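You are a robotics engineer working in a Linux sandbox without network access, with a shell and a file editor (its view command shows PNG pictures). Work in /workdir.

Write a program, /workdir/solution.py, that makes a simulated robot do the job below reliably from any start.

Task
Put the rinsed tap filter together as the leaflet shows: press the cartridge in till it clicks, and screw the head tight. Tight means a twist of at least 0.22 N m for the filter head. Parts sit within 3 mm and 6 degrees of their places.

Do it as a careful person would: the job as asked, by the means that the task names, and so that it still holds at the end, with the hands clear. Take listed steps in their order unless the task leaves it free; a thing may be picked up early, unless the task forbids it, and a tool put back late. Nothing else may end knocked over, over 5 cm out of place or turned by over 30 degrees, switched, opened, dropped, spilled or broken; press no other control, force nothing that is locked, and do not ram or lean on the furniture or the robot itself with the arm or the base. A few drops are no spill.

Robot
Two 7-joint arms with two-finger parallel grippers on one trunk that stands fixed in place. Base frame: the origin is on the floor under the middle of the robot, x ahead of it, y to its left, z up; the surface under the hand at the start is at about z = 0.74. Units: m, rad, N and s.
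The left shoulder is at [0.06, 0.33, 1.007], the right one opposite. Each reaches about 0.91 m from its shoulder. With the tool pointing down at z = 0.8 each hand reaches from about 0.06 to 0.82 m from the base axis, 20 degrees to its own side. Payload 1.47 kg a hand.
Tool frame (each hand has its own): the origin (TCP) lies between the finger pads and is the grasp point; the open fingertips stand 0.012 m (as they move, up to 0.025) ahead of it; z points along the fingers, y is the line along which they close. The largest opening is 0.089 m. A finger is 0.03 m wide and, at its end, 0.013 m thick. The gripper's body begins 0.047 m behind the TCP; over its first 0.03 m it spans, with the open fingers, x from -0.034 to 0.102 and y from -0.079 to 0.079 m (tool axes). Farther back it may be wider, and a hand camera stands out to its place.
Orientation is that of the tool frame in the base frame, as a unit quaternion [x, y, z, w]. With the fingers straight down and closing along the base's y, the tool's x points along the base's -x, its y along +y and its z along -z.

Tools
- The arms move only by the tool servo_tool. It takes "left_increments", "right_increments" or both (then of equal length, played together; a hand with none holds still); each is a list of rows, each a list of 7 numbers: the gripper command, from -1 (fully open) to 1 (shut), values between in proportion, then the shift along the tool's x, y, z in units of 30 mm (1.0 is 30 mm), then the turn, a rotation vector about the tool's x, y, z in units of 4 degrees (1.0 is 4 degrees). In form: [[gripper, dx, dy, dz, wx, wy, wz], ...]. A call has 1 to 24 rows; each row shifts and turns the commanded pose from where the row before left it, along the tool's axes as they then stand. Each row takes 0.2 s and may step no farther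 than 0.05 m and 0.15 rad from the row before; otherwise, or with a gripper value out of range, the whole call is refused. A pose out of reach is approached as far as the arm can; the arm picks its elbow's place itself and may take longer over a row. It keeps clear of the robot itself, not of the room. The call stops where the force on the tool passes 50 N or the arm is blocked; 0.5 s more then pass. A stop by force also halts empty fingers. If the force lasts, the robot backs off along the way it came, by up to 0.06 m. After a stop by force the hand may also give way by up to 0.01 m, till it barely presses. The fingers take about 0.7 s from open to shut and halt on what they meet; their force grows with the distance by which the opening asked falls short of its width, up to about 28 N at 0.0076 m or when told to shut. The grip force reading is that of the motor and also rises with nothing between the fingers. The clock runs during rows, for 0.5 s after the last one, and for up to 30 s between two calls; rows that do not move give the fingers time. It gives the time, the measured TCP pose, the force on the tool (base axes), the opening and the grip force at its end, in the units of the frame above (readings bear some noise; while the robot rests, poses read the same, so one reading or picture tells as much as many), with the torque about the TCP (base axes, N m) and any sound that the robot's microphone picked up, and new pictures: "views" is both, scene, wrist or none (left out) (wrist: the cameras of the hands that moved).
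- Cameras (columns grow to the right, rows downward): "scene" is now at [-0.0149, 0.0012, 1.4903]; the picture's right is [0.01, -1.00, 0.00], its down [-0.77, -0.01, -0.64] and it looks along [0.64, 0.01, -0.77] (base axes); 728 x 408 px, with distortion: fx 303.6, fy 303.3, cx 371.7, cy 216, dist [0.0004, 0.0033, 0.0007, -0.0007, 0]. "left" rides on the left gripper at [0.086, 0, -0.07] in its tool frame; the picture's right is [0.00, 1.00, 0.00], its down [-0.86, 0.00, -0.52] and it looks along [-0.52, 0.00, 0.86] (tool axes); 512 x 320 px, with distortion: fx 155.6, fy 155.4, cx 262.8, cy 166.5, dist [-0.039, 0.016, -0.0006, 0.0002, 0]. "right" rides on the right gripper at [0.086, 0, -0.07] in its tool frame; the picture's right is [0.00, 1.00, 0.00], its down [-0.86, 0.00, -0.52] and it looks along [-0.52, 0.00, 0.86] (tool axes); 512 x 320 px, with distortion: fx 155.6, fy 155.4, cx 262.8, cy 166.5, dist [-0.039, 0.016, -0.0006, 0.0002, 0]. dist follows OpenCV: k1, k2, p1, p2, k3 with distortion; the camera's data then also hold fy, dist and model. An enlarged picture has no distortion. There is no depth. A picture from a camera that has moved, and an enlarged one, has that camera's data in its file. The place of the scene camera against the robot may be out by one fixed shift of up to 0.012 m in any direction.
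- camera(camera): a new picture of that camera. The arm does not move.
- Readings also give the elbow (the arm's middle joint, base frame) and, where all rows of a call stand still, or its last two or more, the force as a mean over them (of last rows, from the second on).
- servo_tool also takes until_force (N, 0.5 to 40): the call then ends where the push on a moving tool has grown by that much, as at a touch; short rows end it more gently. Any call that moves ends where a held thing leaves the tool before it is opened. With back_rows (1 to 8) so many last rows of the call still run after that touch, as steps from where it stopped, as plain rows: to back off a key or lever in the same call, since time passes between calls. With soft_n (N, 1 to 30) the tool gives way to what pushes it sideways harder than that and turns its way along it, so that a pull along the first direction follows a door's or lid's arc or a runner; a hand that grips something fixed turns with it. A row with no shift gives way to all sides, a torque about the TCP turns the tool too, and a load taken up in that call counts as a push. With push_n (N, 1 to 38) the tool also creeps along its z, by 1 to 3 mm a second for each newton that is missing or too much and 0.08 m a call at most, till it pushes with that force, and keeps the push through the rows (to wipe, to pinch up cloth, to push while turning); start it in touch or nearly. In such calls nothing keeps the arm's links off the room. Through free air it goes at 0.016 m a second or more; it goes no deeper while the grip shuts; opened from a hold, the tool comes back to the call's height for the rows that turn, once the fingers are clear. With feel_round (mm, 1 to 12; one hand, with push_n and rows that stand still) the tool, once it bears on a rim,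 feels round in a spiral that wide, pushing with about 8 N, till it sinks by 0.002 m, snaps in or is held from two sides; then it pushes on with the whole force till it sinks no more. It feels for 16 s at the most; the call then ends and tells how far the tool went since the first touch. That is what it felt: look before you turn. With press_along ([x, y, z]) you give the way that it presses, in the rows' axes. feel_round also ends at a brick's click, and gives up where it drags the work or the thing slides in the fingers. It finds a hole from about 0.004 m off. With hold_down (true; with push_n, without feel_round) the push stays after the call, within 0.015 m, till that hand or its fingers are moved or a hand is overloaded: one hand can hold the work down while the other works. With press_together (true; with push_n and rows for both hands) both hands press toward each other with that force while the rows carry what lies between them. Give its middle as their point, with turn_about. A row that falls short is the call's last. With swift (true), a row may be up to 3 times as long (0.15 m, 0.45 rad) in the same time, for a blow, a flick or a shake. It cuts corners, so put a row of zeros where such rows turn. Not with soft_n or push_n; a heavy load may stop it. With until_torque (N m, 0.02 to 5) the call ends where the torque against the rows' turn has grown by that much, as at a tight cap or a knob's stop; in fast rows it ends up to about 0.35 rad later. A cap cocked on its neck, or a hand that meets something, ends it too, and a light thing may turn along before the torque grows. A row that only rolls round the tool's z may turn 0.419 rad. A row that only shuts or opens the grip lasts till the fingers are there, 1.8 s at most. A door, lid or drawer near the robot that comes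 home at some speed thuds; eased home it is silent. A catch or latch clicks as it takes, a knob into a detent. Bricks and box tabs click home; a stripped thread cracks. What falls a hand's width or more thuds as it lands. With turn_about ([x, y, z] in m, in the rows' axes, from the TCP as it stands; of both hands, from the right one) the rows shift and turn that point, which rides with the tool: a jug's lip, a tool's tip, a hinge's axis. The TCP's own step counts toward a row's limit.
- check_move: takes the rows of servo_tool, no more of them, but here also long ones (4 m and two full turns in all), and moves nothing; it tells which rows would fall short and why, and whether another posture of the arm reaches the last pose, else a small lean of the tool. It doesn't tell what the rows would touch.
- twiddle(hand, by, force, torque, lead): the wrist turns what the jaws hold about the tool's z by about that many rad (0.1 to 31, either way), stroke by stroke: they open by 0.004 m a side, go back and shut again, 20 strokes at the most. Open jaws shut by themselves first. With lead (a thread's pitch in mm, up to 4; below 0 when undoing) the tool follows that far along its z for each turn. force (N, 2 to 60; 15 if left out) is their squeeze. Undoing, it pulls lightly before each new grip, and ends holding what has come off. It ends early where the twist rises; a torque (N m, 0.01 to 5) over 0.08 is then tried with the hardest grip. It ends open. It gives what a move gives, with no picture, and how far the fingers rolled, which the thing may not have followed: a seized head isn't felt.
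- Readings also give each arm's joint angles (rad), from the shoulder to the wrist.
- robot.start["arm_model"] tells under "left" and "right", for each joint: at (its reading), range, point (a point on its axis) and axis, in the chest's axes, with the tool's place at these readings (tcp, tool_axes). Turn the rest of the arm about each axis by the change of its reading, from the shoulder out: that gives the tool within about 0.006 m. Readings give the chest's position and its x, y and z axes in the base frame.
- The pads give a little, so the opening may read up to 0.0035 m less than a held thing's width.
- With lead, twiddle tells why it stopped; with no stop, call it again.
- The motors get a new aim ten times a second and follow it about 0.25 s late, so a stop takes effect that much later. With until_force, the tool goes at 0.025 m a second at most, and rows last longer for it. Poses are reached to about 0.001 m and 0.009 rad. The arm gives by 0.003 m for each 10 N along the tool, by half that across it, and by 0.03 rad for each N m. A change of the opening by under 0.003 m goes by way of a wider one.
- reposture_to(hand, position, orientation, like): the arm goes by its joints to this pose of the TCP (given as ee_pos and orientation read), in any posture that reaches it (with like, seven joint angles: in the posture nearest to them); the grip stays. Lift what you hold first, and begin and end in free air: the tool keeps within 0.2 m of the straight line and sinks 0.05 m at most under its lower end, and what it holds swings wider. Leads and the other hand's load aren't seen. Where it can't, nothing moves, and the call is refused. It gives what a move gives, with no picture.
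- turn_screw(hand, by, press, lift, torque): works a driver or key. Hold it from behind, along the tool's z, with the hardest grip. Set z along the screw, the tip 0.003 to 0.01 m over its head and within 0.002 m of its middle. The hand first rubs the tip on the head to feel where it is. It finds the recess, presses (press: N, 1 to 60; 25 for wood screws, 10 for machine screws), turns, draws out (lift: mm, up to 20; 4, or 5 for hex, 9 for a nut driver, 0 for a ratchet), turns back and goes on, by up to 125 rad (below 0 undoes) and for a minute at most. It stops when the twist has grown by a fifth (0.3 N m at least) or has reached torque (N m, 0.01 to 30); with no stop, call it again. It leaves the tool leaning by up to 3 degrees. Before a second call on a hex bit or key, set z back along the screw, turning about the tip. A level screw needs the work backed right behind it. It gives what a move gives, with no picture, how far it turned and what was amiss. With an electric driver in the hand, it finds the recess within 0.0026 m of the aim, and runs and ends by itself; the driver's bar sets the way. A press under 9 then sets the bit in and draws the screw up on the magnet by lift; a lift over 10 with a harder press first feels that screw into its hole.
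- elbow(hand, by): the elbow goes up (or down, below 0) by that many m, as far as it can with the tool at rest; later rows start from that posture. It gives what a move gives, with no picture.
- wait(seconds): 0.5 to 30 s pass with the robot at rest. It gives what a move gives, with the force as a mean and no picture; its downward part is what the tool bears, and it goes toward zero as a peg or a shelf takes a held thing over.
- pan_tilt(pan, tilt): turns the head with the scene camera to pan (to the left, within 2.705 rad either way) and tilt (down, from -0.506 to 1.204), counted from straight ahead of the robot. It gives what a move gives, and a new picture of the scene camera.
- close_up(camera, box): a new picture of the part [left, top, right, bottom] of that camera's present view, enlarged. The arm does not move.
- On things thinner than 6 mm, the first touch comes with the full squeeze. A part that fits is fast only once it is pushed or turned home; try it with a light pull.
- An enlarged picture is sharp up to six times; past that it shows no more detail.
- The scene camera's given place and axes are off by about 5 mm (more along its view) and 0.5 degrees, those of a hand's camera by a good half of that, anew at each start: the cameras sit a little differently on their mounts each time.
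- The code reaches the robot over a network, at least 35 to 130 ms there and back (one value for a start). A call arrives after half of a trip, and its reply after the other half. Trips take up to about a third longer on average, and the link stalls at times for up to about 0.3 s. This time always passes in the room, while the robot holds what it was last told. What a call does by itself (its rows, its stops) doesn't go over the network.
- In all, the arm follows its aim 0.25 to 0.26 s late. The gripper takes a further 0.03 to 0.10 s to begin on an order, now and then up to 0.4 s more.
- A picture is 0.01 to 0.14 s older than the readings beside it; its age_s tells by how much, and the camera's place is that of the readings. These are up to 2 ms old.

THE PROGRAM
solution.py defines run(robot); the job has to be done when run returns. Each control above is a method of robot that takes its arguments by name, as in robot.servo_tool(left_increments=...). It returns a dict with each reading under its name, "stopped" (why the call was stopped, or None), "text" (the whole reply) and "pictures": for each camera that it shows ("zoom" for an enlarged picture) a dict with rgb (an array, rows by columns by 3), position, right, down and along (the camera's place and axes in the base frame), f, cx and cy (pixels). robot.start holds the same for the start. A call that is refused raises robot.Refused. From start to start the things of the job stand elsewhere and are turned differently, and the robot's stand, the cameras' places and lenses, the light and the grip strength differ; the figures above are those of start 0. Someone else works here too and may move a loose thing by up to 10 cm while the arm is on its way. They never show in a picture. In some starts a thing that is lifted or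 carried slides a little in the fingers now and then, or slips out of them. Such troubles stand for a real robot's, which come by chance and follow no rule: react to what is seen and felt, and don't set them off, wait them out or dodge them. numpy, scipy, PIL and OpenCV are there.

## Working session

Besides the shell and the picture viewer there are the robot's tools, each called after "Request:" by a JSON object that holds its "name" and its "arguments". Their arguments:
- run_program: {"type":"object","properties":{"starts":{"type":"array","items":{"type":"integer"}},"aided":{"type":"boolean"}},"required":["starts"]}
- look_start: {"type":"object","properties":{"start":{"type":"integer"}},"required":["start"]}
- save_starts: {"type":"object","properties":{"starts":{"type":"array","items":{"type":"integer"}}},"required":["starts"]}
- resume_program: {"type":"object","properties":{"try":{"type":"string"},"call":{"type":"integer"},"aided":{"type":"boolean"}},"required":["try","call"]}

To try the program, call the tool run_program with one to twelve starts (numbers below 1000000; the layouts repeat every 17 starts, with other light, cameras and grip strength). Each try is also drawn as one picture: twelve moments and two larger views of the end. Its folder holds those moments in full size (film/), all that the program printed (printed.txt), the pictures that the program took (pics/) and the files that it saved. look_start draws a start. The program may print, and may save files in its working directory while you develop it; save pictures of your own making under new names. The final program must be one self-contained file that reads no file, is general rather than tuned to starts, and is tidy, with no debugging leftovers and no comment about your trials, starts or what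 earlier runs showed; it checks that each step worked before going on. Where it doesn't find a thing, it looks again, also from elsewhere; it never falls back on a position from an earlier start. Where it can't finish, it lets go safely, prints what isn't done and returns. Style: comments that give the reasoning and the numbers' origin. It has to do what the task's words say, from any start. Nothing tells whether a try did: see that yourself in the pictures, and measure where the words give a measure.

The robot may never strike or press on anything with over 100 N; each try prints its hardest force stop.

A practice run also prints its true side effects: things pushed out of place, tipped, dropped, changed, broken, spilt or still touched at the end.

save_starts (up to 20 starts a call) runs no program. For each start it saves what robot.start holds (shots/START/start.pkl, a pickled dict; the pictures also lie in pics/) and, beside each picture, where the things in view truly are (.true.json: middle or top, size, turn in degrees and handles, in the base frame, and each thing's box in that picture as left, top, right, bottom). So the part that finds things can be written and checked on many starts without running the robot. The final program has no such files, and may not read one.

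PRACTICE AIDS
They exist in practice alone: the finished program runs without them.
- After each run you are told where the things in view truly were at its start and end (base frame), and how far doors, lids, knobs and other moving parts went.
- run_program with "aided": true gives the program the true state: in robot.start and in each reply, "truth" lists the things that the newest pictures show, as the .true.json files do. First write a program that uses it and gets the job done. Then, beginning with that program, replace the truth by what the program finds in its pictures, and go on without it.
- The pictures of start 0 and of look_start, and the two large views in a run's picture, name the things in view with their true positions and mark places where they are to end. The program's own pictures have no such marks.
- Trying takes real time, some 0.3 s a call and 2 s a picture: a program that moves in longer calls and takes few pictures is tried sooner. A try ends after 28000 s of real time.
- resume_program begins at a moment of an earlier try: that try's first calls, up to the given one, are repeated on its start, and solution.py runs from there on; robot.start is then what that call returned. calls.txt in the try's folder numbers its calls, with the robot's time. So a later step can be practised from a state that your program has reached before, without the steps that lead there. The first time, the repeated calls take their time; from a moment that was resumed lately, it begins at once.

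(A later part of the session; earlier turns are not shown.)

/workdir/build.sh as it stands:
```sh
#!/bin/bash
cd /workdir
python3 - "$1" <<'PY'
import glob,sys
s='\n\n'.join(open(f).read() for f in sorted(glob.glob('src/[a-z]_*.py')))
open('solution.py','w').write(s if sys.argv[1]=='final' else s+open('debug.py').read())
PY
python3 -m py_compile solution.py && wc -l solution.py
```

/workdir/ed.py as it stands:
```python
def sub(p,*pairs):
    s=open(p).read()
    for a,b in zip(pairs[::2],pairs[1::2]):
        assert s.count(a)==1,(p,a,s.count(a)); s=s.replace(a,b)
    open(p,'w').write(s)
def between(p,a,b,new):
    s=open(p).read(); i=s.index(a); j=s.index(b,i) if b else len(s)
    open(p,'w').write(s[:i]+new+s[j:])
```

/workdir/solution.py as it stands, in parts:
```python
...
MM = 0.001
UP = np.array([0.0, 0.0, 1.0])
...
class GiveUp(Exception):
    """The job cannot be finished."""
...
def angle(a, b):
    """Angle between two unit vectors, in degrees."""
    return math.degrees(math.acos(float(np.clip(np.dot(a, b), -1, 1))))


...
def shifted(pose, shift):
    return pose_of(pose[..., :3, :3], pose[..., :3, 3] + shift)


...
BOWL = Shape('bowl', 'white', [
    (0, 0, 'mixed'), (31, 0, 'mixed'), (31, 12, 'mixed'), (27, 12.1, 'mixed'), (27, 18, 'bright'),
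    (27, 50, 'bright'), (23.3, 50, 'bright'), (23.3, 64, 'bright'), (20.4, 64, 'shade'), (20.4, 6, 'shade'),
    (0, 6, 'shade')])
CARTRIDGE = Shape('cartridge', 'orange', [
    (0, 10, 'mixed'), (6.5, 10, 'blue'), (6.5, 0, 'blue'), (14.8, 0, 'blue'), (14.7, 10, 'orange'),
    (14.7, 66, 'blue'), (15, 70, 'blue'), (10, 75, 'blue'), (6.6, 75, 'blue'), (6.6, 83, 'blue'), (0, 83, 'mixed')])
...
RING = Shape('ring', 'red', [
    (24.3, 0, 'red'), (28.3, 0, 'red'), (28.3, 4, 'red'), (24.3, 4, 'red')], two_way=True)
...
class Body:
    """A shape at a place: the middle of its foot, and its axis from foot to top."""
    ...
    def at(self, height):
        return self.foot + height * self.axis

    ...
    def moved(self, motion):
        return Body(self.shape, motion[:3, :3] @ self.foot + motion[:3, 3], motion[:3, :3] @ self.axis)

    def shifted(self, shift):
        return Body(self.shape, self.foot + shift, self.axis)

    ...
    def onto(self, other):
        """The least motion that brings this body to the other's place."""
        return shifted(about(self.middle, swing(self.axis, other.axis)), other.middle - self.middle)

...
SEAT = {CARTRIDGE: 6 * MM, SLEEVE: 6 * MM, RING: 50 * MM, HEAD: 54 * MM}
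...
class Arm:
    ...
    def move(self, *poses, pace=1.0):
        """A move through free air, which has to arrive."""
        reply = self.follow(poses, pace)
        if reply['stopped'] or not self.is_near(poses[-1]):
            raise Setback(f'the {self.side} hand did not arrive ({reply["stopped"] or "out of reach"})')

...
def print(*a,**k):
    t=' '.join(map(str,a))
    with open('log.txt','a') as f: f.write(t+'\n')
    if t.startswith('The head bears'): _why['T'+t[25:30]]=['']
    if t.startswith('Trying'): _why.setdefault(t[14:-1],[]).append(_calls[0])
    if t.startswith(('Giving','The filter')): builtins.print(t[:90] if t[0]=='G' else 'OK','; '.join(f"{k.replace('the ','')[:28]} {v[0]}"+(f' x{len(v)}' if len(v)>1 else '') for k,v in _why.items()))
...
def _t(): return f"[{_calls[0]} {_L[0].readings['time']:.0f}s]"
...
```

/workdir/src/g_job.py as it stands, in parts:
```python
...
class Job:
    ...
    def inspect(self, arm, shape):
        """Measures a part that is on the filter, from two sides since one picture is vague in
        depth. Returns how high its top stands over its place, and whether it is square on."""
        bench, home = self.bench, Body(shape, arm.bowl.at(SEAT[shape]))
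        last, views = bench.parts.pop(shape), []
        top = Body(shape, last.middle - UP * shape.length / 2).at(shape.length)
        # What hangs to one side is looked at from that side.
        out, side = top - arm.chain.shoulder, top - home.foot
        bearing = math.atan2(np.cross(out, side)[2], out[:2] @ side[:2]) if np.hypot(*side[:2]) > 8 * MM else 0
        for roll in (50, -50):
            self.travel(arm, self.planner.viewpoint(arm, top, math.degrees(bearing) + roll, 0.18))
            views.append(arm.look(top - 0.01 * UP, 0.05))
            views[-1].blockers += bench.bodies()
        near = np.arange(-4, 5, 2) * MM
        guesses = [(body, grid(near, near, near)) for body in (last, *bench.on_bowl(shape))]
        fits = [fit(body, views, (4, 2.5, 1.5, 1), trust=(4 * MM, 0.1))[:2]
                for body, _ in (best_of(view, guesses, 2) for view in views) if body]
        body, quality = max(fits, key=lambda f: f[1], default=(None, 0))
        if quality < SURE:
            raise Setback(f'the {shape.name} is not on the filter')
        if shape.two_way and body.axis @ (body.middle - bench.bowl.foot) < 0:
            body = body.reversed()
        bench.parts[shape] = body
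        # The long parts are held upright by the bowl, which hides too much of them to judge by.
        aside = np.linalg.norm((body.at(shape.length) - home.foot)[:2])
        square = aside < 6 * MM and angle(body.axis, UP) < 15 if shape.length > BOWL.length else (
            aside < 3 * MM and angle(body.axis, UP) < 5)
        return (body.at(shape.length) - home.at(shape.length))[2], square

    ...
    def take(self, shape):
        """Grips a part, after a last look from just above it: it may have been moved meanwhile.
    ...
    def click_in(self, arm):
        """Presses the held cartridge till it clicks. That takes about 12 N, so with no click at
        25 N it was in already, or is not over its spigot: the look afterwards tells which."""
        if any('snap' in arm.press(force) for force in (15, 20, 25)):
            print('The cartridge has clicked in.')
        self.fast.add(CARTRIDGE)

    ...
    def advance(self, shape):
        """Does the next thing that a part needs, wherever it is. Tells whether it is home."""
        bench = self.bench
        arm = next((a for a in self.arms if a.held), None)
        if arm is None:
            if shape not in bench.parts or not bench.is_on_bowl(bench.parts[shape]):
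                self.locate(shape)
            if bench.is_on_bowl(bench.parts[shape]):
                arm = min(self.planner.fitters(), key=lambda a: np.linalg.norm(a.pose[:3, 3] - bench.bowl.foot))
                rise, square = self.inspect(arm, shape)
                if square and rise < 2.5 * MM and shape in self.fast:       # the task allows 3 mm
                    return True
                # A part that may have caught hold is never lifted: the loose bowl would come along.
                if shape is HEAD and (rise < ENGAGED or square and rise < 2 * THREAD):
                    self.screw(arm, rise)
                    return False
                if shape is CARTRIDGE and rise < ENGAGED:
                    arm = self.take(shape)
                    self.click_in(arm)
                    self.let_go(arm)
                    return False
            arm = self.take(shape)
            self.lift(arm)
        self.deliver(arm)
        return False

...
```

```bash
cd /workdir && python3 - <<'E'
from ed import *
sub('src/g_job.py',
"""                    arm = self.take(shape)
                    self.click_in(arm)
""",
"""                    arm = self.take(shape)
                    upright = Body(shape, arm.bowl.at(SEAT[shape] + rise))      # on its spigot it can lean by 5 degrees
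                    arm.move(arm.held.moved(arm.pose).onto(upright) @ arm.pose, pace=0.15)
                    self.click_in(arm)
""",
"square = aside < 6 * MM and angle(body.axis, UP) < 15 if shape.length > BOWL.length else (",
"square = aside < 4 * MM and angle(body.axis, UP) < 15 if shape.length > BOWL.length else (")
E
cat > offcart2.py <<'E'

# ======== harness: the cartridge's first insertion is aimed 3 mm off its spigot; stop after the sleeve
_n=[0]; _ins=Job.insert
def _bad(self,arm,pose):
    if arm.held.shape is CARTRIDGE and not _n[0]:
        _n[0]=1; a=abs(arm.mount_error).sum()*1e7
        off=np.array([np.cos(a),np.sin(a),0])*0.0033
        print(_t(),'BAD',off*1000)
        pose=shifted(pose,off)
    return _ins(self,arm,pose)
Job.insert=_bad
_adv=Job.advance
def _a(self,shape):
    if shape is RING: raise GiveUp('test over')
    return _adv(self,shape)
Job.advance=_a
E
./build.sh; cat offcart2.py >> solution.py; awk 'length>120' src/*.py
```

```text
1725 solution.py
```

Request:
{"name": "run_program", "arguments": {"starts": [276,278,280,283,284,285]}}

```text
start 276: the program ran to its end; ended at 259 s after 161 calls; force stops 0; side effects: none; picture: runs/056_start276/film.png
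truly, at the start (base frame, m): mesh sleeve middle [0.364, 0.027, 0.776], turned 28.0 degrees; sealing ring middle [0.46, -0.18, 0.76], turned -90.0 degrees; filter cartridge middle [0.578, -0.255, 0.781], turned 66.0 degrees; filter head middle [0.366, -0.205, 0.773], turned -61.0 degrees; filter bowl middle [0.505, -0.06, 0.782], turned -90.0 degrees; steel plate middle [0.505, -0.06, 0.751], turned -90.0 degrees
truly, at the end (base frame, m): mesh sleeve middle [0.504, -0.061, 0.792], turned 32.0 degrees; sealing ring middle [0.46, -0.18, 0.76], turned -90.0 degrees; filter cartridge middle [0.504, -0.06, 0.798], turned 95.0 degrees; filter head middle [0.366, -0.205, 0.773], turned -61.0 degrees
Giving up: test over. Not fitted: ring, head. fingers missed sleeve 112

start 278: the program ran to its end; ended at 277 s after 156 calls; force stops 0; side effects: none; picture: runs/056_start278/film.png
truly, at the start (base frame, m): mesh sleeve middle [0.44, -0.1, 0.759], turned 95.0 degrees; sealing ring middle [0.56, -0.13, 0.76], turned -90.0 degrees; filter cartridge middle [0.605, 0.138, 0.791], turned 91.0 degrees; filter head middle [0.753, 0.083, 0.768], turned 169.0 degrees; filter bowl middle [0.605, -0.01, 0.782], turned -90.0 degrees; steel plate middle [0.605, -0.01, 0.751], turned -90.0 degrees
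truly, at the end (base frame, m): mesh sleeve middle [0.605, -0.01, 0.792], turned 58.0 degrees; sealing ring middle [0.56, -0.13, 0.76], turned -90.0 degrees; filter cartridge middle [0.605, -0.01, 0.798], turned 71.0 degrees; filter head middle [0.753, 0.083, 0.768], turned 169.0 degrees
Giving up: test over. Not fitted: ring, head.

start 280: the program ran to its end; ended at 243 s after 136 calls; force stops 0; side effects: none; picture: runs/056_start280/film.png
truly, at the start (base frame, m): mesh sleeve middle [0.703, 0.104, 0.786], turned 164.0 degrees; sealing ring middle [0.56, -0.03, 0.76], turned -90.0 degrees; filter cartridge middle [0.553, -0.119, 0.781], turned 12.0 degrees; filter head middle [0.69, 0.033, 0.778], turned 86.0 degrees; filter bowl middle [0.605, 0.09, 0.782], turned -90.0 degrees; steel plate middle [0.605, 0.09, 0.751], turned -90.0 degrees
truly, at the end (base frame, m): mesh sleeve middle [0.604, 0.089, 0.792], turned -152.0 degrees; sealing ring middle [0.56, -0.03, 0.76], turned -90.0 degrees; filter cartridge middle [0.604, 0.09, 0.798], turned 9.0 degrees; filter head middle [0.69, 0.033, 0.778], turned 86.0 degrees
Giving up: test over. Not fitted: ring, head.

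start 283: the program ran to its end; ended at 236 s after 138 calls; force stops 0; side effects: none; picture: runs/056_start283/film.png
truly, at the start (base frame, m): mesh sleeve middle [0.699, -0.095, 0.786], turned -136.0 degrees; sealing ring middle [0.56, -0.18, 0.76], turned -90.0 degrees; filter cartridge middle [0.516, -0.009, 0.791], turned -127.0 degrees; filter head middle [0.631, 0.04, 0.778], turned 125.0 degrees; filter bowl middle [0.605, -0.06, 0.782], turned -90.0 degrees; steel plate middle [0.605, -0.06, 0.751], turned -90.0 degrees
truly, at the end (base frame, m): mesh sleeve middle [0.604, -0.061, 0.792], turned -140.0 degrees; sealing ring middle [0.56, -0.18, 0.76], turned -90.0 degrees; filter cartridge middle [0.605, -0.06, 0.798], turned -138.0 degrees; filter head middle [0.631, 0.04, 0.778], turned 125.0 degrees
Giving up: test over. Not fitted: ring, head.

start 284: the program ran to its end; ended at 319 s after 176 calls; force stops 0; side effects: none; picture: runs/056_start284/film.png
truly, at the start (base frame, m): mesh sleeve middle [0.447, 0.092, 0.759], turned -93.0 degrees; sealing ring middle [0.56, -0.08, 0.76], turned -90.0 degrees; filter cartridge middle [0.711, 0.049, 0.791], turned -140.0 degrees; filter head middle [0.574, 0.202, 0.778], turned 81.0 degrees; filter bowl middle [0.605, 0.04, 0.782], turned -90.0 degrees; steel plate middle [0.605, 0.04, 0.751], turned -90.0 degrees
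truly, at the end (base frame, m): mesh sleeve middle [0.605, 0.04, 0.792], turned 36.0 degrees; sealing ring middle [0.56, -0.08, 0.76], turned -90.0 degrees; filter cartridge middle [0.605, 0.04, 0.798], turned -143.0 degrees; filter head middle [0.574, 0.202, 0.778], turned 81.0 degrees
Giving up: test over. Not fitted: ring, head.

start 285: the program ran to its end; ended at 222 s after 127 calls; force stops 0; side effects: none; picture: runs/056_start285/film.png
truly, at the start (base frame, m): mesh sleeve middle [0.495, 0.23, 0.759], turned 178.0 degrees; sealing ring middle [0.51, -0.13, 0.76], turned -90.0 degrees; filter cartridge middle [0.642, -0.043, 0.791], turned -84.0 degrees; filter head middle [0.448, 0.039, 0.778], turned 31.0 degrees; filter bowl middle [0.555, -0.01, 0.782], turned -90.0 degrees; steel plate middle [0.555, -0.01, 0.751], turned -90.0 degrees
truly, at the end (base frame, m): mesh sleeve middle [0.555, -0.01, 0.792], turned 19.0 degrees; sealing ring middle [0.51, -0.13, 0.76], turned -90.0 degrees; filter cartridge middle [0.555, -0.011, 0.798], turned -85.0 degrees; filter head middle [0.448, 0.039, 0.778], turned 31.0 degrees
Giving up: test over. Not fitted: ring, head.
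```

```bash
cd /workdir && for s in 276 278 280 283 284 285; do echo == $s; grep -E "BAD|INSPECT|press|snap|took|Trying|feel True" runs/056_start$s/log.txt | cut -c1-200; done
```

```text
== 276
[51 100s] took cartridge 29.7 27.0
[55 105s] BAD [ 3.1 -1.1  0. ]
[64 115s]   feel True z849.0 miss[0.  1.  6.9] rot[0.4 0.4 0.3] F[-0.7  1.8 -0.4]
[65 117s]    !! servo_tool heard: snap
[66 119s]   press 15 snap  z842.9 [0.6 3.3 0.6]
[74 129s] INSPECT right [0.85, 0.85, 0.87, 0.88] rise 0.7 square False cartridge mid[506.4 -59.7 798.6] tilt3.2  top off [ 4.3 -0.1]
[82 142s] took cartridge 30.0 27.6
[85 147s]   press 15   z843.3 [0.5 1.3 2.7]
[87 151s]   press 20   z842.9 [0.2 0.6 0.7]
[89 155s]   press 25   z842.9 [1.7 1.3 1.3]
[97 165s] INSPECT right [0.84, 0.85, 0.86, 0.88] rise 1.0 square True cartridge mid[504.7 -59.3 798.9] tilt1.5  top off [1.1 0.8]
Trying again: the fingers missed the sleeve.
[124 210s] took sleeve 38.4 27.5
[139 228s]   feel True z913.5 miss[-0.8  0.5  9.1] rot[0.2 0.1 0.1] F[ 0.2 -0.5  0.4]
[152 242s]   feel True z843.1 miss[-0.2 -0.7  2.7] rot[-0.2 -0.   0.1] F[ 0.4 -0.2  1.1]
[160 252s] INSPECT left [0.87, 0.87, 0.93, 0.93] rise 0.2 square True sleeve mid[504.  -61.6 792. ] tilt0.3  top off [-1.1 -0.5]
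== 278
[52 102s] took cartridge 30.0 27.9
[56 108s] BAD [ 3.1 -1.2  0. ]
[68 120s]   feel True z848.1 miss[-0.5 -0.1  6.3] rot[-0.  -0.2  0.1] F[-0.6  0.2 -1.6]
[69 122s]    !! servo_tool heard: snap
[70 124s]   press 15 snap  z842.7 [ 1.5 -1.7  1.5]
[78 135s] INSPECT left [0.86, 0.86, 0.85, 0.86] rise 1.0 square False cartridge mid[607.  -11.7 797.8] tilt3.9  top off [ 4.1 -2.2]
[87 153s] took cartridge 29.9 28.2
[90 158s]   press 15   z841.6 [ 3.6 -0.6  1.2]
[92 162s]   press 20   z841.2 [ 0.5 -0.4  0. ]
[94 166s]   press 25   z839.9 [1.5 1.4 2.7]
[102 177s] INSPECT right [0.89, 0.88, 0.9, 0.9] rise 0.1 square True cartridge mid[604.2  -9.3 796.6] tilt0.7  top off [-0.9 -0.1]
[113 204s] took sleeve 37.6 27.5
[119 219s]   feel True z806.7 miss[ 0.8 -0.4  3.3] rot[ 0.2  0.2 -0. ] F[0.3 0.6 0.3]
[133 243s] took sleeve 38.4 28.0
[147 261s]   feel True z841.6 miss[ 1.3 -0.1  2.6] rot[0.2 0.3 0.2] F[-0.1  0.1  0.5]
[155 271s] INSPECT left [0.89, 0.9, 0.89, 0.88] rise 0.3 square True sleeve mid[605.8 -10.4 791.5] tilt0.4  top off [0.1 0.6]
== 280
[51 104s] took cartridge 29.5 27.3
[55 111s] BAD [3.2 0.7 0. ]
[66 122s]   feel True z847.7 miss[-0.   0.2  7.1] rot[ 0.2  0.  -0.1] F[-1.2 -0.8 -0.9]
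[67 124s]    !! servo_tool heard: snap
[68 126s]   press 15 snap  z841.5 [ 0.8 -0.3  2.7]
[76 140s] INSPECT right [0.91, 0.91, 0.85, 0.87] rise 0.8 square False cartridge mid[607.5  91.2 797.2] tilt3.1  top off [4.2 1.2]
[85 160s] took cartridge 29.6 27.5
[88 165s]   press 15   z841.5 [1.8 1.3 1.7]
[90 169s]   press 20   z841.1 [2.9 1.3 1.3]
[92 173s]   press 25   z838.9 [1.5 0.7 2.2]
[100 183s] INSPECT left [0.86, 0.85, 0.88, 0.89] rise -0.0 square True cartridge mid[604.2  87.7 796.5] tilt0.8  top off [-0.4 -1.8]
[112 208s] took sleeve 38.699999999999996 27.3
[124 222s]   feel True z910.4 miss[ 0.4 -0.1  9.2] rot[-0.   0.  -0.2] F[ 0.  -0.1 -0.3]
[127 228s]   feel True z840.0 miss[ 0.  -1.3  2.8] rot[-0.   0.  -0.2] F[ 0.8 -0.2  0.4]
[135 238s] INSPECT left [0.84, 0.84, 0.89, 0.87] rise -0.1 square True sleeve mid[603.7  87.7 790.9] tilt0.5  top off [-0.9 -1. ]
== 283
[53 105s] took cartridge 29.6 28.1
[57 110s] BAD [2.7 1.9 0. ]
[64 119s]   feel True z848.9 miss[-0.   0.2  7.8] rot[0.1 0.  0.3] F[ 0.1 -0.7 -0.7]
[66 123s]   press 15   z842.3 [2.9 0.7 0.3]
[67 125s]    !! servo_tool heard: snap
[68 127s]   press 20 snap  z842.0 [3.  1.4 1.4]
[76 138s] INSPECT right [0.84, 0.87, 0.83, 0.83] rise 1.1 square False cartridge mid[606.9 -58.  798.6] tilt4.1  top off [4.5 2.6]
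[82 148s] took cartridge 30.099999999999998 27.7
[85 154s]   press 15   z842.2 [1.1 0.2 2.4]
[87 158s]   press 20   z842.1 [1.2 0.  0.3]
[89 162s]   press 25   z842.3 [1.2 2.  1.9]
[97 172s] INSPECT right [0.89, 0.89, 0.83, 0.83] rise 1.1 square True cartridge mid[605.3 -57.8 798.5] tilt1.9  top off [1.  2.6]
[110 196s] took sleeve 38.4 27.7
[120 209s]   feel True z913.4 miss[0.1 0.4 9. ] rot[-0.  -0.2  0. ] F[0.3 0.3 0.1]
[129 219s]   feel True z842.5 miss[ 0.1 -0.4  2.1] rot[-0.3  0.1  0. ] F[ 0.1 -0.6 -0.4]
[137 230s] INSPECT right [0.89, 0.89, 0.85, 0.85] rise 0.2 square True sleeve mid[604.6 -59.6 792. ] tilt0.5  top off [-0.7 -0.5]
== 284
[50 107s] took cartridge 29.6 27.8
[55 115s]   feel True z817.7 miss[-0.8 -0.1  1.8] rot[ 0.1 -0.2 -0. ] F[ 0.4 -0.1 -0.1]
[67 135s] took cartridge 30.200000000000003 27.9
[71 139s] BAD [3.3 0.1 0. ]
[80 149s]   feel True z847.0 miss[-0.3  0.   7. ] rot[-0.1 -0.   0. ] F[ 0.7 -1.  -0.9]
[81 151s]    !! servo_tool heard: snap
[82 153s]   press 15 snap  z841.1 [ 1.2 -1.8  1.6]
[90 163s] INSPECT left [0.84, 0.85, 0.88, 0.88] rise 0.9 square False cartridge mid[606.1  39.9 796.7] tilt3.2  top off [ 4.3 -0.3]
[96 174s] took cartridge 30.099999999999998 27.5
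[99 179s]   press 15   z841.8 [ 2.  -1.   2.1]
[101 183s]   press 20   z841.5 [1.3 0.9 0. ]
[103 187s]   press 25   z839.1 [ 2.4 -0.5  2.1]
[111 198s] INSPECT left [0.84, 0.83, 0.87, 0.88] rise 0.8 square True cartridge mid[604.4  39.6 796.5] tilt1.1  top off [ 0.7 -0.7]
[130 246s] took sleeve 38.199999999999996 28.0
[136 259s]   feel True z803.6 miss[0.3 0.1 3.4] rot[-0.2 -0.3 -0.1] F[-0.4  0.7  1.1]
[150 283s] took sleeve 38.4 28.5
[167 303s]   feel True z840.0 miss[ 0.8 -0.3  2.6] rot[ 0.1 -0.4 -0.3] F[-0.4  0.   1.3]
[175 313s] INSPECT left [0.84, 0.86, 0.9, 0.9] rise 0.3 square True sleeve mid[604.8  40.  790.5] tilt0.9  top off [0.2 0.3]
== 285
[51 103s] took cartridge 29.7 28.0
[55 108s] BAD [ 3.2 -0.7  0. ]
[61 115s]   feel True z847.4 miss[-0.6  0.3  6.5] rot[ 0.1  0.4 -0.1] F[-0.5  0.4 -1.1]
[62 117s]    !! servo_tool heard: snap
[63 119s]   press 15 snap  z841.9 [2.  1.1 2.4]
[71 129s] INSPECT right [0.88, 0.88, 0.85, 0.84] rise 0.5 square True cartridge mid[556.9  -9.5 797.6] tilt2.5  top off [3.4 0.5]
[81 151s] took sleeve 38.1 28.2
[87 163s]   feel True z783.3 miss[-0.3 -0.4  3.5] rot[ 0.  -0.1  0. ] F[-0.9  0.1  0.7]
[99 183s] took sleeve 38.3 27.9
[117 204s]   feel True z841.4 miss[ 0.4 -0.4  2.7] rot[ 0.  -0.3 -0.2] F[0.5 0.2 0.8]
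[125 214s] INSPECT left [0.92, 0.9, 0.9, 0.9] rise 0.0 square True sleeve mid[555.3 -11.3 791. ] tilt0.9  top off [ 0.4 -0.1]
```

```bash
cd /workdir && ./build.sh final && awk 'length>120' solution.py; grep -n -E "open\(|pickle|truth|debug|harness" solution.py; python3 -m pyflakes solution.py 2>&1 | head; cp solution.py final_v2.py; md5sum solution.py
```

```text
1626 solution.py
528:    amount *= bench.is_open(places, 2 * shape.radius)
539:    return best_of(view, guesses, 4, lambda points: bench.is_open(points, 0))
652:    def is_open(self, points, margin):
python3.13: No module named pyflakes
cbc59ce627a0e1a376d1347f2665a0bd  solution.py
```

Request:
{"name": "run_program", "arguments": {"starts": [2001,2002,2003,2004,2005,2006,2007,2008,2009,2010,2011,2012]}}

```text
start 2001: the program ran to its end; ended at 539 s after 242 calls; force stops 0; side effects: none; picture: runs/057_start2001/film.png
truly, at the start (base frame, m): mesh sleeve middle [0.447, 0.092, 0.759], turned -93.0 degrees; sealing ring middle [0.56, -0.08, 0.76], turned -90.0 degrees; filter cartridge middle [0.711, 0.049, 0.791], turned -140.0 degrees; filter head middle [0.574, 0.202, 0.778], turned 81.0 degrees; filter bowl middle [0.605, 0.04, 0.782], turned -90.0 degrees; steel plate middle [0.605, 0.04, 0.751], turned -90.0 degrees
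truly, at the end (base frame, m): mesh sleeve middle [0.605, 0.039, 0.792], turned 43.0 degrees; sealing ring middle [0.605, 0.039, 0.802], turned -96.0 degrees; filter cartridge middle [0.605, 0.04, 0.798], turned -154.0 degrees; filter head middle [0.605, 0.04, 0.832], turned 47.0 degrees
Trying again: the cartridge slipped out of the fingers.
The cartridge has clicked in.
The head bears a twist of 0.66 N m.
The filter is together, with the cartridge pressed home and the head tight.

start 2002: the program ran to its end; ended at 521 s after 247 calls; force stops 0; side effects: none; picture: runs/057_start2002/film.png
truly, at the start (base frame, m): mesh sleeve middle [0.495, 0.23, 0.759], turned 178.0 degrees; sealing ring middle [0.51, -0.13, 0.76], turned -90.0 degrees; filter cartridge middle [0.642, -0.043, 0.791], turned -84.0 degrees; filter head middle [0.448, 0.039, 0.778], turned 31.0 degrees; filter bowl middle [0.555, -0.01, 0.782], turned -90.0 degrees; steel plate middle [0.555, -0.01, 0.751], turned -90.0 degrees
truly, at the end (base frame, m): mesh sleeve middle [0.554, -0.01, 0.792], turned 122.0 degrees; sealing ring middle [0.555, -0.01, 0.802], turned -90.0 degrees; filter cartridge middle [0.555, -0.01, 0.798], turned -84.0 degrees; filter head middle [0.555, -0.01, 0.832], turned 34.0 degrees
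The cartridge has clicked in.
Trying again: the sleeve slipped out of the fingers.
Trying again: the sleeve met something on its way down.
The head bears a twist of 0.34 N m.
The filter is together, with the cartridge pressed home and the head tight.

start 2003: the program ran to its end; ended at 497 s after 252 calls; force stops 0; side effects: none; picture: runs/057_start2003/film.png
truly, at the start (base frame, m): mesh sleeve middle [0.689, 0.096, 0.786], turned -115.0 degrees; sealing ring middle [0.56, -0.13, 0.76], turned -90.0 degrees; filter cartridge middle [0.733, -0.02, 0.781], turned 160.0 degrees; filter head middle [0.675, -0.178, 0.778], turned -77.0 degrees; filter bowl middle [0.605, -0.01, 0.782], turned -90.0 degrees; steel plate middle [0.605, -0.01, 0.751], turned -90.0 degrees; tap filter leaflet middle [0.913, -0.014, 0.873], turned -89.0 degrees
truly, at the end (base frame, m): mesh sleeve middle [0.605, -0.011, 0.792], turned -124.0 degrees; sealing ring middle [0.605, -0.01, 0.802], turned -85.0 degrees; filter cartridge middle [0.605, -0.01, 0.798], turned 165.0 degrees; filter head middle [0.605, -0.01, 0.832], turned -87.0 degrees
The cartridge has clicked in.
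The head bears a twist of 0.43 N m.
The filter is together, with the cartridge pressed home and the head tight.

start 2004: the program ran to its end; ended at 483 s after 223 calls; force stops 0; side effects: none; picture: runs/057_start2004/film.png
truly, at the start (base frame, m): mesh sleeve middle [0.384, -0.158, 0.759], turned -88.0 degrees; sealing ring middle [0.51, -0.23, 0.76], turned -90.0 degrees; filter cartridge middle [0.663, -0.024, 0.791], turned -60.0 degrees; filter head middle [0.558, 0.017, 0.778], turned -56.0 degrees; filter bowl middle [0.555, -0.11, 0.782], turned -90.0 degrees; steel plate middle [0.555, -0.11, 0.751], turned -90.0 degrees
truly, at the end (base frame, m): mesh sleeve middle [0.555, -0.111, 0.792], turned -69.0 degrees; sealing ring middle [0.555, -0.11, 0.802], turned -83.0 degrees; filter cartridge middle [0.555, -0.11, 0.798], turned -68.0 degrees; filter head middle [0.556, -0.11, 0.832], turned -74.0 degrees; filter bowl middle [0.555, -0.11, 0.782], turned -92.0 degrees
The cartridge has clicked in.
The head bears a twist of 0.44 N m.
The filter is together, with the cartridge pressed home and the head tight.

start 2005: the program ran to its end; ended at 575 s after 284 calls; force stops 0; side effects: none; picture: runs/057_start2005/film.png
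truly, at the start (base frame, m): mesh sleeve middle [0.571, 0.183, 0.759], turned 1.0 degrees; sealing ring middle [0.61, -0.18, 0.76], turned -90.0 degrees; filter cartridge middle [0.67, 0.007, 0.791], turned 81.0 degrees; filter head middle [0.806, -0.052, 0.768], turned 46.0 degrees
truly, at the end (base frame, m): mesh sleeve middle [0.655, -0.06, 0.792], turned -152.0 degrees; sealing ring middle [0.655, -0.06, 0.802], turned -107.0 degrees; filter cartridge middle [0.655, -0.06, 0.798], turned 34.0 degrees; filter head middle [0.655, -0.06, 0.832], turned 69.0 degrees
The cartridge has clicked in.
The head bears a twist of 0.70 N m.
The filter is together, with the cartridge pressed home and the head tight.

start 2006: the program ran to its end; ended at 547 s after 276 calls; force stops 0; side effects: none; picture: runs/057_start2006/film.png
truly, at the start (base frame, m): mesh sleeve middle [0.702, -0.074, 0.759], turned -92.0 degrees; sealing ring middle [0.51, -0.18, 0.76], turned -90.0 degrees; filter cartridge middle [0.526, 0.173, 0.755], turned -1.0 degrees; filter head middle [0.642, -0.208, 0.778], turned 6.0 degrees; filter bowl middle [0.555, -0.06, 0.782], turned -90.0 degrees; steel plate middle [0.555, -0.06, 0.751], turned -90.0 degrees
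truly, at the end (base frame, m): mesh sleeve middle [0.554, -0.06, 0.792], turned -161.0 degrees; sealing ring middle [0.555, -0.06, 0.802], turned -80.0 degrees; filter cartridge middle [0.555, -0.06, 0.798], turned 63.0 degrees; filter head middle [0.555, -0.06, 0.832], turned 14.0 degrees
The cartridge has clicked in.
The head bears a twist of 0.53 N m.
The filter is together, with the cartridge pressed home and the head tight.

start 2007: the program ran to its end; ended at 476 s after 240 calls; force stops 0; side effects: none; picture: runs/057_start2007/film.png
truly, at the start (base frame, m): mesh sleeve middle [0.598, 0.181, 0.759], turned -179.0 degrees; sealing ring middle [0.61, -0.18, 0.76], turned -90.0 degrees; filter cartridge middle [0.519, -0.17, 0.781], turned 2.0 degrees; filter head middle [0.524, 0.041, 0.774], turned 141.0 degrees; filter bowl middle [0.655, -0.06, 0.782], turned -90.0 degrees; steel plate middle [0.655, -0.06, 0.751], turned -90.0 degrees
truly, at the end (base frame, m): mesh sleeve middle [0.655, -0.059, 0.792], turned -52.0 degrees; sealing ring middle [0.655, -0.059, 0.802], turned 28.0 degrees; filter cartridge middle [0.655, -0.06, 0.798], turned 0.0 degrees; filter head middle [0.655, -0.06, 0.832], turned 92.0 degrees
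The cartridge has clicked in.
The head bears a twist of 0.53 N m.
The filter is together, with the cartridge pressed home and the head tight.

start 2008: the program ran to its end; ended at 570 s after 289 calls; force stops 0; side effects: none; picture: runs/057_start2008/film.png
truly, at the start (base frame, m): mesh sleeve middle [0.567, 0.072, 0.786], turned 73.0 degrees; sealing ring middle [0.56, -0.13, 0.76], turned -90.0 degrees; filter cartridge middle [0.76, -0.051, 0.755], turned -91.0 degrees; filter head middle [0.469, -0.011, 0.773], turned 66.0 degrees; filter bowl middle [0.605, -0.01, 0.782], turned -90.0 degrees; steel plate middle [0.605, -0.01, 0.751], turned -90.0 degrees
truly, at the end (base frame, m): mesh sleeve middle [0.605, -0.01, 0.792], turned 72.0 degrees; sealing ring middle [0.605, -0.01, 0.802], turned -84.0 degrees; filter cartridge middle [0.605, -0.01, 0.798], turned 103.0 degrees; filter head middle [0.605, -0.01, 0.832], turned 43.0 degrees
The cartridge has clicked in.
Trying again: the sleeve caught on its way in.
The head bears a twist of 0.50 N m.
The filter is together, with the cartridge pressed home and the head tight.

start 2009: the program ran to its end; ended at 422 s after 207 calls; force stops 0; side effects: none; picture: runs/057_start2009/film.png
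truly, at the start (base frame, m): mesh sleeve middle [0.462, 0.182, 0.786], turned 161.0 degrees; sealing ring middle [0.51, -0.08, 0.76], turned -90.0 degrees; filter cartridge middle [0.661, 0.01, 0.791], turned 138.0 degrees; filter head middle [0.416, -0.039, 0.768], turned -60.0 degrees; filter bowl middle [0.555, 0.04, 0.782], turned -90.0 degrees; steel plate middle [0.555, 0.04, 0.751], turned -90.0 degrees
truly, at the end (base frame, m): mesh sleeve middle [0.555, 0.04, 0.792], turned 150.0 degrees; sealing ring middle [0.555, 0.04, 0.802], turned -80.0 degrees; filter cartridge middle [0.555, 0.04, 0.798], turned 138.0 degrees; filter head middle [0.555, 0.04, 0.832], turned -66.0 degrees
The cartridge has clicked in.
The head bears a twist of 0.49 N m.
The filter is together, with the cartridge pressed home and the head tight.

start 2010: the program ran to its end; ended at 426 s after 197 calls; force stops 0; side effects: none; picture: runs/057_start2010/film.png
truly, at the start (base frame, m): mesh sleeve middle [0.364, 0.027, 0.776], turned 29.0 degrees; sealing ring middle [0.46, -0.18, 0.76], turned -90.0 degrees; filter cartridge middle [0.578, -0.255, 0.781], turned 66.0 degrees; filter head middle [0.366, -0.205, 0.773], turned -61.0 degrees; filter bowl middle [0.505, -0.06, 0.782], turned -90.0 degrees; steel plate middle [0.505, -0.06, 0.751], turned -90.0 degrees
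truly, at the end (base frame, m): mesh sleeve middle [0.506, -0.06, 0.792], turned 21.0 degrees; sealing ring middle [0.505, -0.059, 0.802], turned -89.0 degrees; filter cartridge middle [0.505, -0.06, 0.798], turned 83.0 degrees; filter head middle [0.506, -0.06, 0.832], turned -43.0 degrees
The cartridge has clicked in.
The head bears a twist of 0.36 N m.
The filter is together, with the cartridge pressed home and the head tight.

start 2011: the program ran to its end; ended at 512 s after 236 calls; force stops 0; side effects: none; picture: runs/057_start2011/film.png
truly, at the start (base frame, m): mesh sleeve middle [0.642, 0.224, 0.759], turned 177.0 degrees; sealing ring middle [0.51, -0.13, 0.76], turned -90.0 degrees; filter cartridge middle [0.511, -0.246, 0.755], turned -2.0 degrees; filter head middle [0.689, -0.186, 0.773], turned 32.0 degrees; filter bowl middle [0.555, -0.01, 0.782], turned -90.0 degrees; steel plate middle [0.555, -0.01, 0.751], turned -90.0 degrees
truly, at the end (base frame, m): mesh sleeve middle [0.554, -0.009, 0.792], turned -66.0 degrees; sealing ring middle [0.555, -0.009, 0.802], turned -79.0 degrees; filter cartridge middle [0.555, -0.01, 0.798], turned -160.0 degrees; filter head middle [0.555, -0.01, 0.832], turned -69.0 degrees
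The cartridge has clicked in.
The head bears a twist of 0.34 N m.
The filter is together, with the cartridge pressed home and the head tight.

start 2012: the program ran to its end; ended at 506 s after 246 calls; force stops 0; side effects: none; picture: runs/057_start2012/film.png
truly, at the start (base frame, m): mesh sleeve middle [0.44, -0.1, 0.759], turned 95.0 degrees; sealing ring middle [0.56, -0.13, 0.76], turned -90.0 degrees; filter cartridge middle [0.605, 0.138, 0.791], turned 91.0 degrees; filter head middle [0.753, 0.083, 0.768], turned 169.0 degrees; filter bowl middle [0.605, -0.01, 0.782], turned -90.0 degrees; steel plate middle [0.605, -0.01, 0.751], turned -90.0 degrees
truly, at the end (base frame, m): mesh sleeve middle [0.605, -0.011, 0.792], turned 41.0 degrees; sealing ring middle [0.605, -0.01, 0.802], turned -169.0 degrees; filter cartridge middle [0.605, -0.011, 0.798], turned 89.0 degrees; filter head middle [0.605, -0.01, 0.832], turned 73.0 degrees
The cartridge has clicked in.
The head bears a twist of 0.48 N m.
The filter is together, with the cartridge pressed home and the head tight.
```

Request:
{"name": "run_program", "arguments": {"starts": [2013,2014,2015,2016,2017]}}

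```text
start 2013: the program ran to its end; ended at 601 s after 324 calls; force stops 0; side effects: none; picture: runs/058_start2013/film.png
truly, at the start (base frame, m): mesh sleeve middle [0.42, -0.106, 0.776], turned -42.0 degrees; sealing ring middle [0.51, -0.18, 0.76], turned -90.0 degrees; filter cartridge middle [0.651, -0.057, 0.791], turned 34.0 degrees; filter head middle [0.488, 0.044, 0.778], turned 68.0 degrees; filter bowl middle [0.555, -0.06, 0.782], turned -90.0 degrees; steel plate middle [0.555, -0.06, 0.751], turned -90.0 degrees
truly, at the end (base frame, m): mesh sleeve middle [0.555, -0.059, 0.792], turned -46.0 degrees; sealing ring middle [0.556, -0.059, 0.802], turned -90.0 degrees; filter cartridge middle [0.555, -0.06, 0.798], turned -104.0 degrees; filter head middle [0.555, -0.06, 0.832], turned 35.0 degrees
Trying again: the cartridge slipped out of the fingers.
Trying again: the cartridge slipped out of the fingers.
The cartridge has clicked in.
Trying again: the ring caught on its way in.
The head bears a twist of 0.38 N m.
The filter is together, with the cartridge pressed home and the head tight.

start 2014: the program ran to its end; ended at 529 s after 305 calls; force stops 0; side effects: none; picture: runs/058_start2014/film.png
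truly, at the start (base frame, m): mesh sleeve middle [0.703, 0.104, 0.786], turned 164.0 degrees; sealing ring middle [0.56, -0.03, 0.76], turned -90.0 degrees; filter cartridge middle [0.553, -0.119, 0.781], turned 12.0 degrees; filter head middle [0.69, 0.033, 0.778], turned 86.0 degrees; filter bowl middle [0.605, 0.09, 0.782], turned -90.0 degrees; steel plate middle [0.605, 0.09, 0.751], turned -90.0 degrees
truly, at the end (base frame, m): mesh sleeve middle [0.605, 0.09, 0.792], turned -143.0 degrees; sealing ring middle [0.606, 0.09, 0.802], turned -31.0 degrees; filter cartridge middle [0.605, 0.09, 0.798], turned 20.0 degrees; filter head middle [0.605, 0.09, 0.832], turned 81.0 degrees
The cartridge has clicked in.
Trying again: the sleeve caught on its way in.
Trying again: the sleeve caught on its way in.
The head bears a twist of 0.43 N m.
The filter is together, with the cartridge pressed home and the head tight.

start 2015: the program ran to its end; ended at 467 s after 225 calls; force stops 0; side effects: none; picture: runs/058_start2015/film.png
truly, at the start (base frame, m): mesh sleeve middle [0.717, 0.062, 0.759], turned -85.0 degrees; sealing ring middle [0.51, -0.18, 0.76], turned -90.0 degrees; filter cartridge middle [0.619, -0.092, 0.791], turned 13.0 degrees; filter head middle [0.468, -0.079, 0.778], turned -158.0 degrees; filter bowl middle [0.555, -0.06, 0.782], turned -90.0 degrees; steel plate middle [0.555, -0.06, 0.751], turned -90.0 degrees
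truly, at the end (base frame, m): mesh sleeve middle [0.555, -0.06, 0.792], turned -131.0 degrees; sealing ring middle [0.555, -0.061, 0.802], turned -164.0 degrees; filter cartridge middle [0.555, -0.06, 0.798], turned 43.0 degrees; filter head middle [0.555, -0.06, 0.832], turned 63.0 degrees
The cartridge has clicked in.
The head bears a twist of 0.35 N m.
The filter is together, with the cartridge pressed home and the head tight.

start 2016: the program ran to its end; ended at 489 s after 252 calls; force stops 0; side effects: none; picture: runs/058_start2016/film.png
truly, at the start (base frame, m): mesh sleeve middle [0.717, -0.044, 0.759], turned -88.0 degrees; sealing ring middle [0.51, -0.03, 0.76], turned -90.0 degrees; filter cartridge middle [0.429, -0.029, 0.781], turned 73.0 degrees; filter head middle [0.45, 0.195, 0.778], turned -83.0 degrees; filter bowl middle [0.555, 0.09, 0.782], turned -90.0 degrees; steel plate middle [0.555, 0.09, 0.751], turned -90.0 degrees; tap filter leaflet middle [0.885, 0.18, 0.873], turned -85.0 degrees
truly, at the end (base frame, m): mesh sleeve middle [0.556, 0.091, 0.792], turned -91.0 degrees; sealing ring middle [0.556, 0.09, 0.802], turned -123.0 degrees; filter cartridge middle [0.555, 0.091, 0.798], turned 73.0 degrees; filter head middle [0.555, 0.09, 0.832], turned -91.0 degrees
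The cartridge has clicked in.
Trying again: the ring caught on its way in.
The head bears a twist of 0.39 N m.
The filter is together, with the cartridge pressed home and the head tight.

start 2017: the program ran to its end; ended at 464 s after 234 calls; force stops 0; side effects: none; picture: runs/058_start2017/film.png
truly, at the start (base frame, m): mesh sleeve middle [0.699, -0.095, 0.786], turned -136.0 degrees; sealing ring middle [0.56, -0.18, 0.76], turned -90.0 degrees; filter cartridge middle [0.516, -0.009, 0.791], turned -127.0 degrees; filter head middle [0.631, 0.04, 0.778], turned 125.0 degrees; filter bowl middle [0.605, -0.06, 0.782], turned -90.0 degrees; steel plate middle [0.605, -0.06, 0.751], turned -90.0 degrees
truly, at the end (base frame, m): mesh sleeve middle [0.605, -0.06, 0.792], turned -130.0 degrees; sealing ring middle [0.605, -0.06, 0.802], turned -38.0 degrees; filter cartridge middle [0.605, -0.06, 0.798], turned -133.0 degrees; filter head middle [0.605, -0.06, 0.832], turned 139.0 degrees
The cartridge has clicked in.
Trying again: the ring slipped out of the fingers.
The head bears a twist of 0.31 N m.
The filter is together, with the cartridge pressed home and the head tight.
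```

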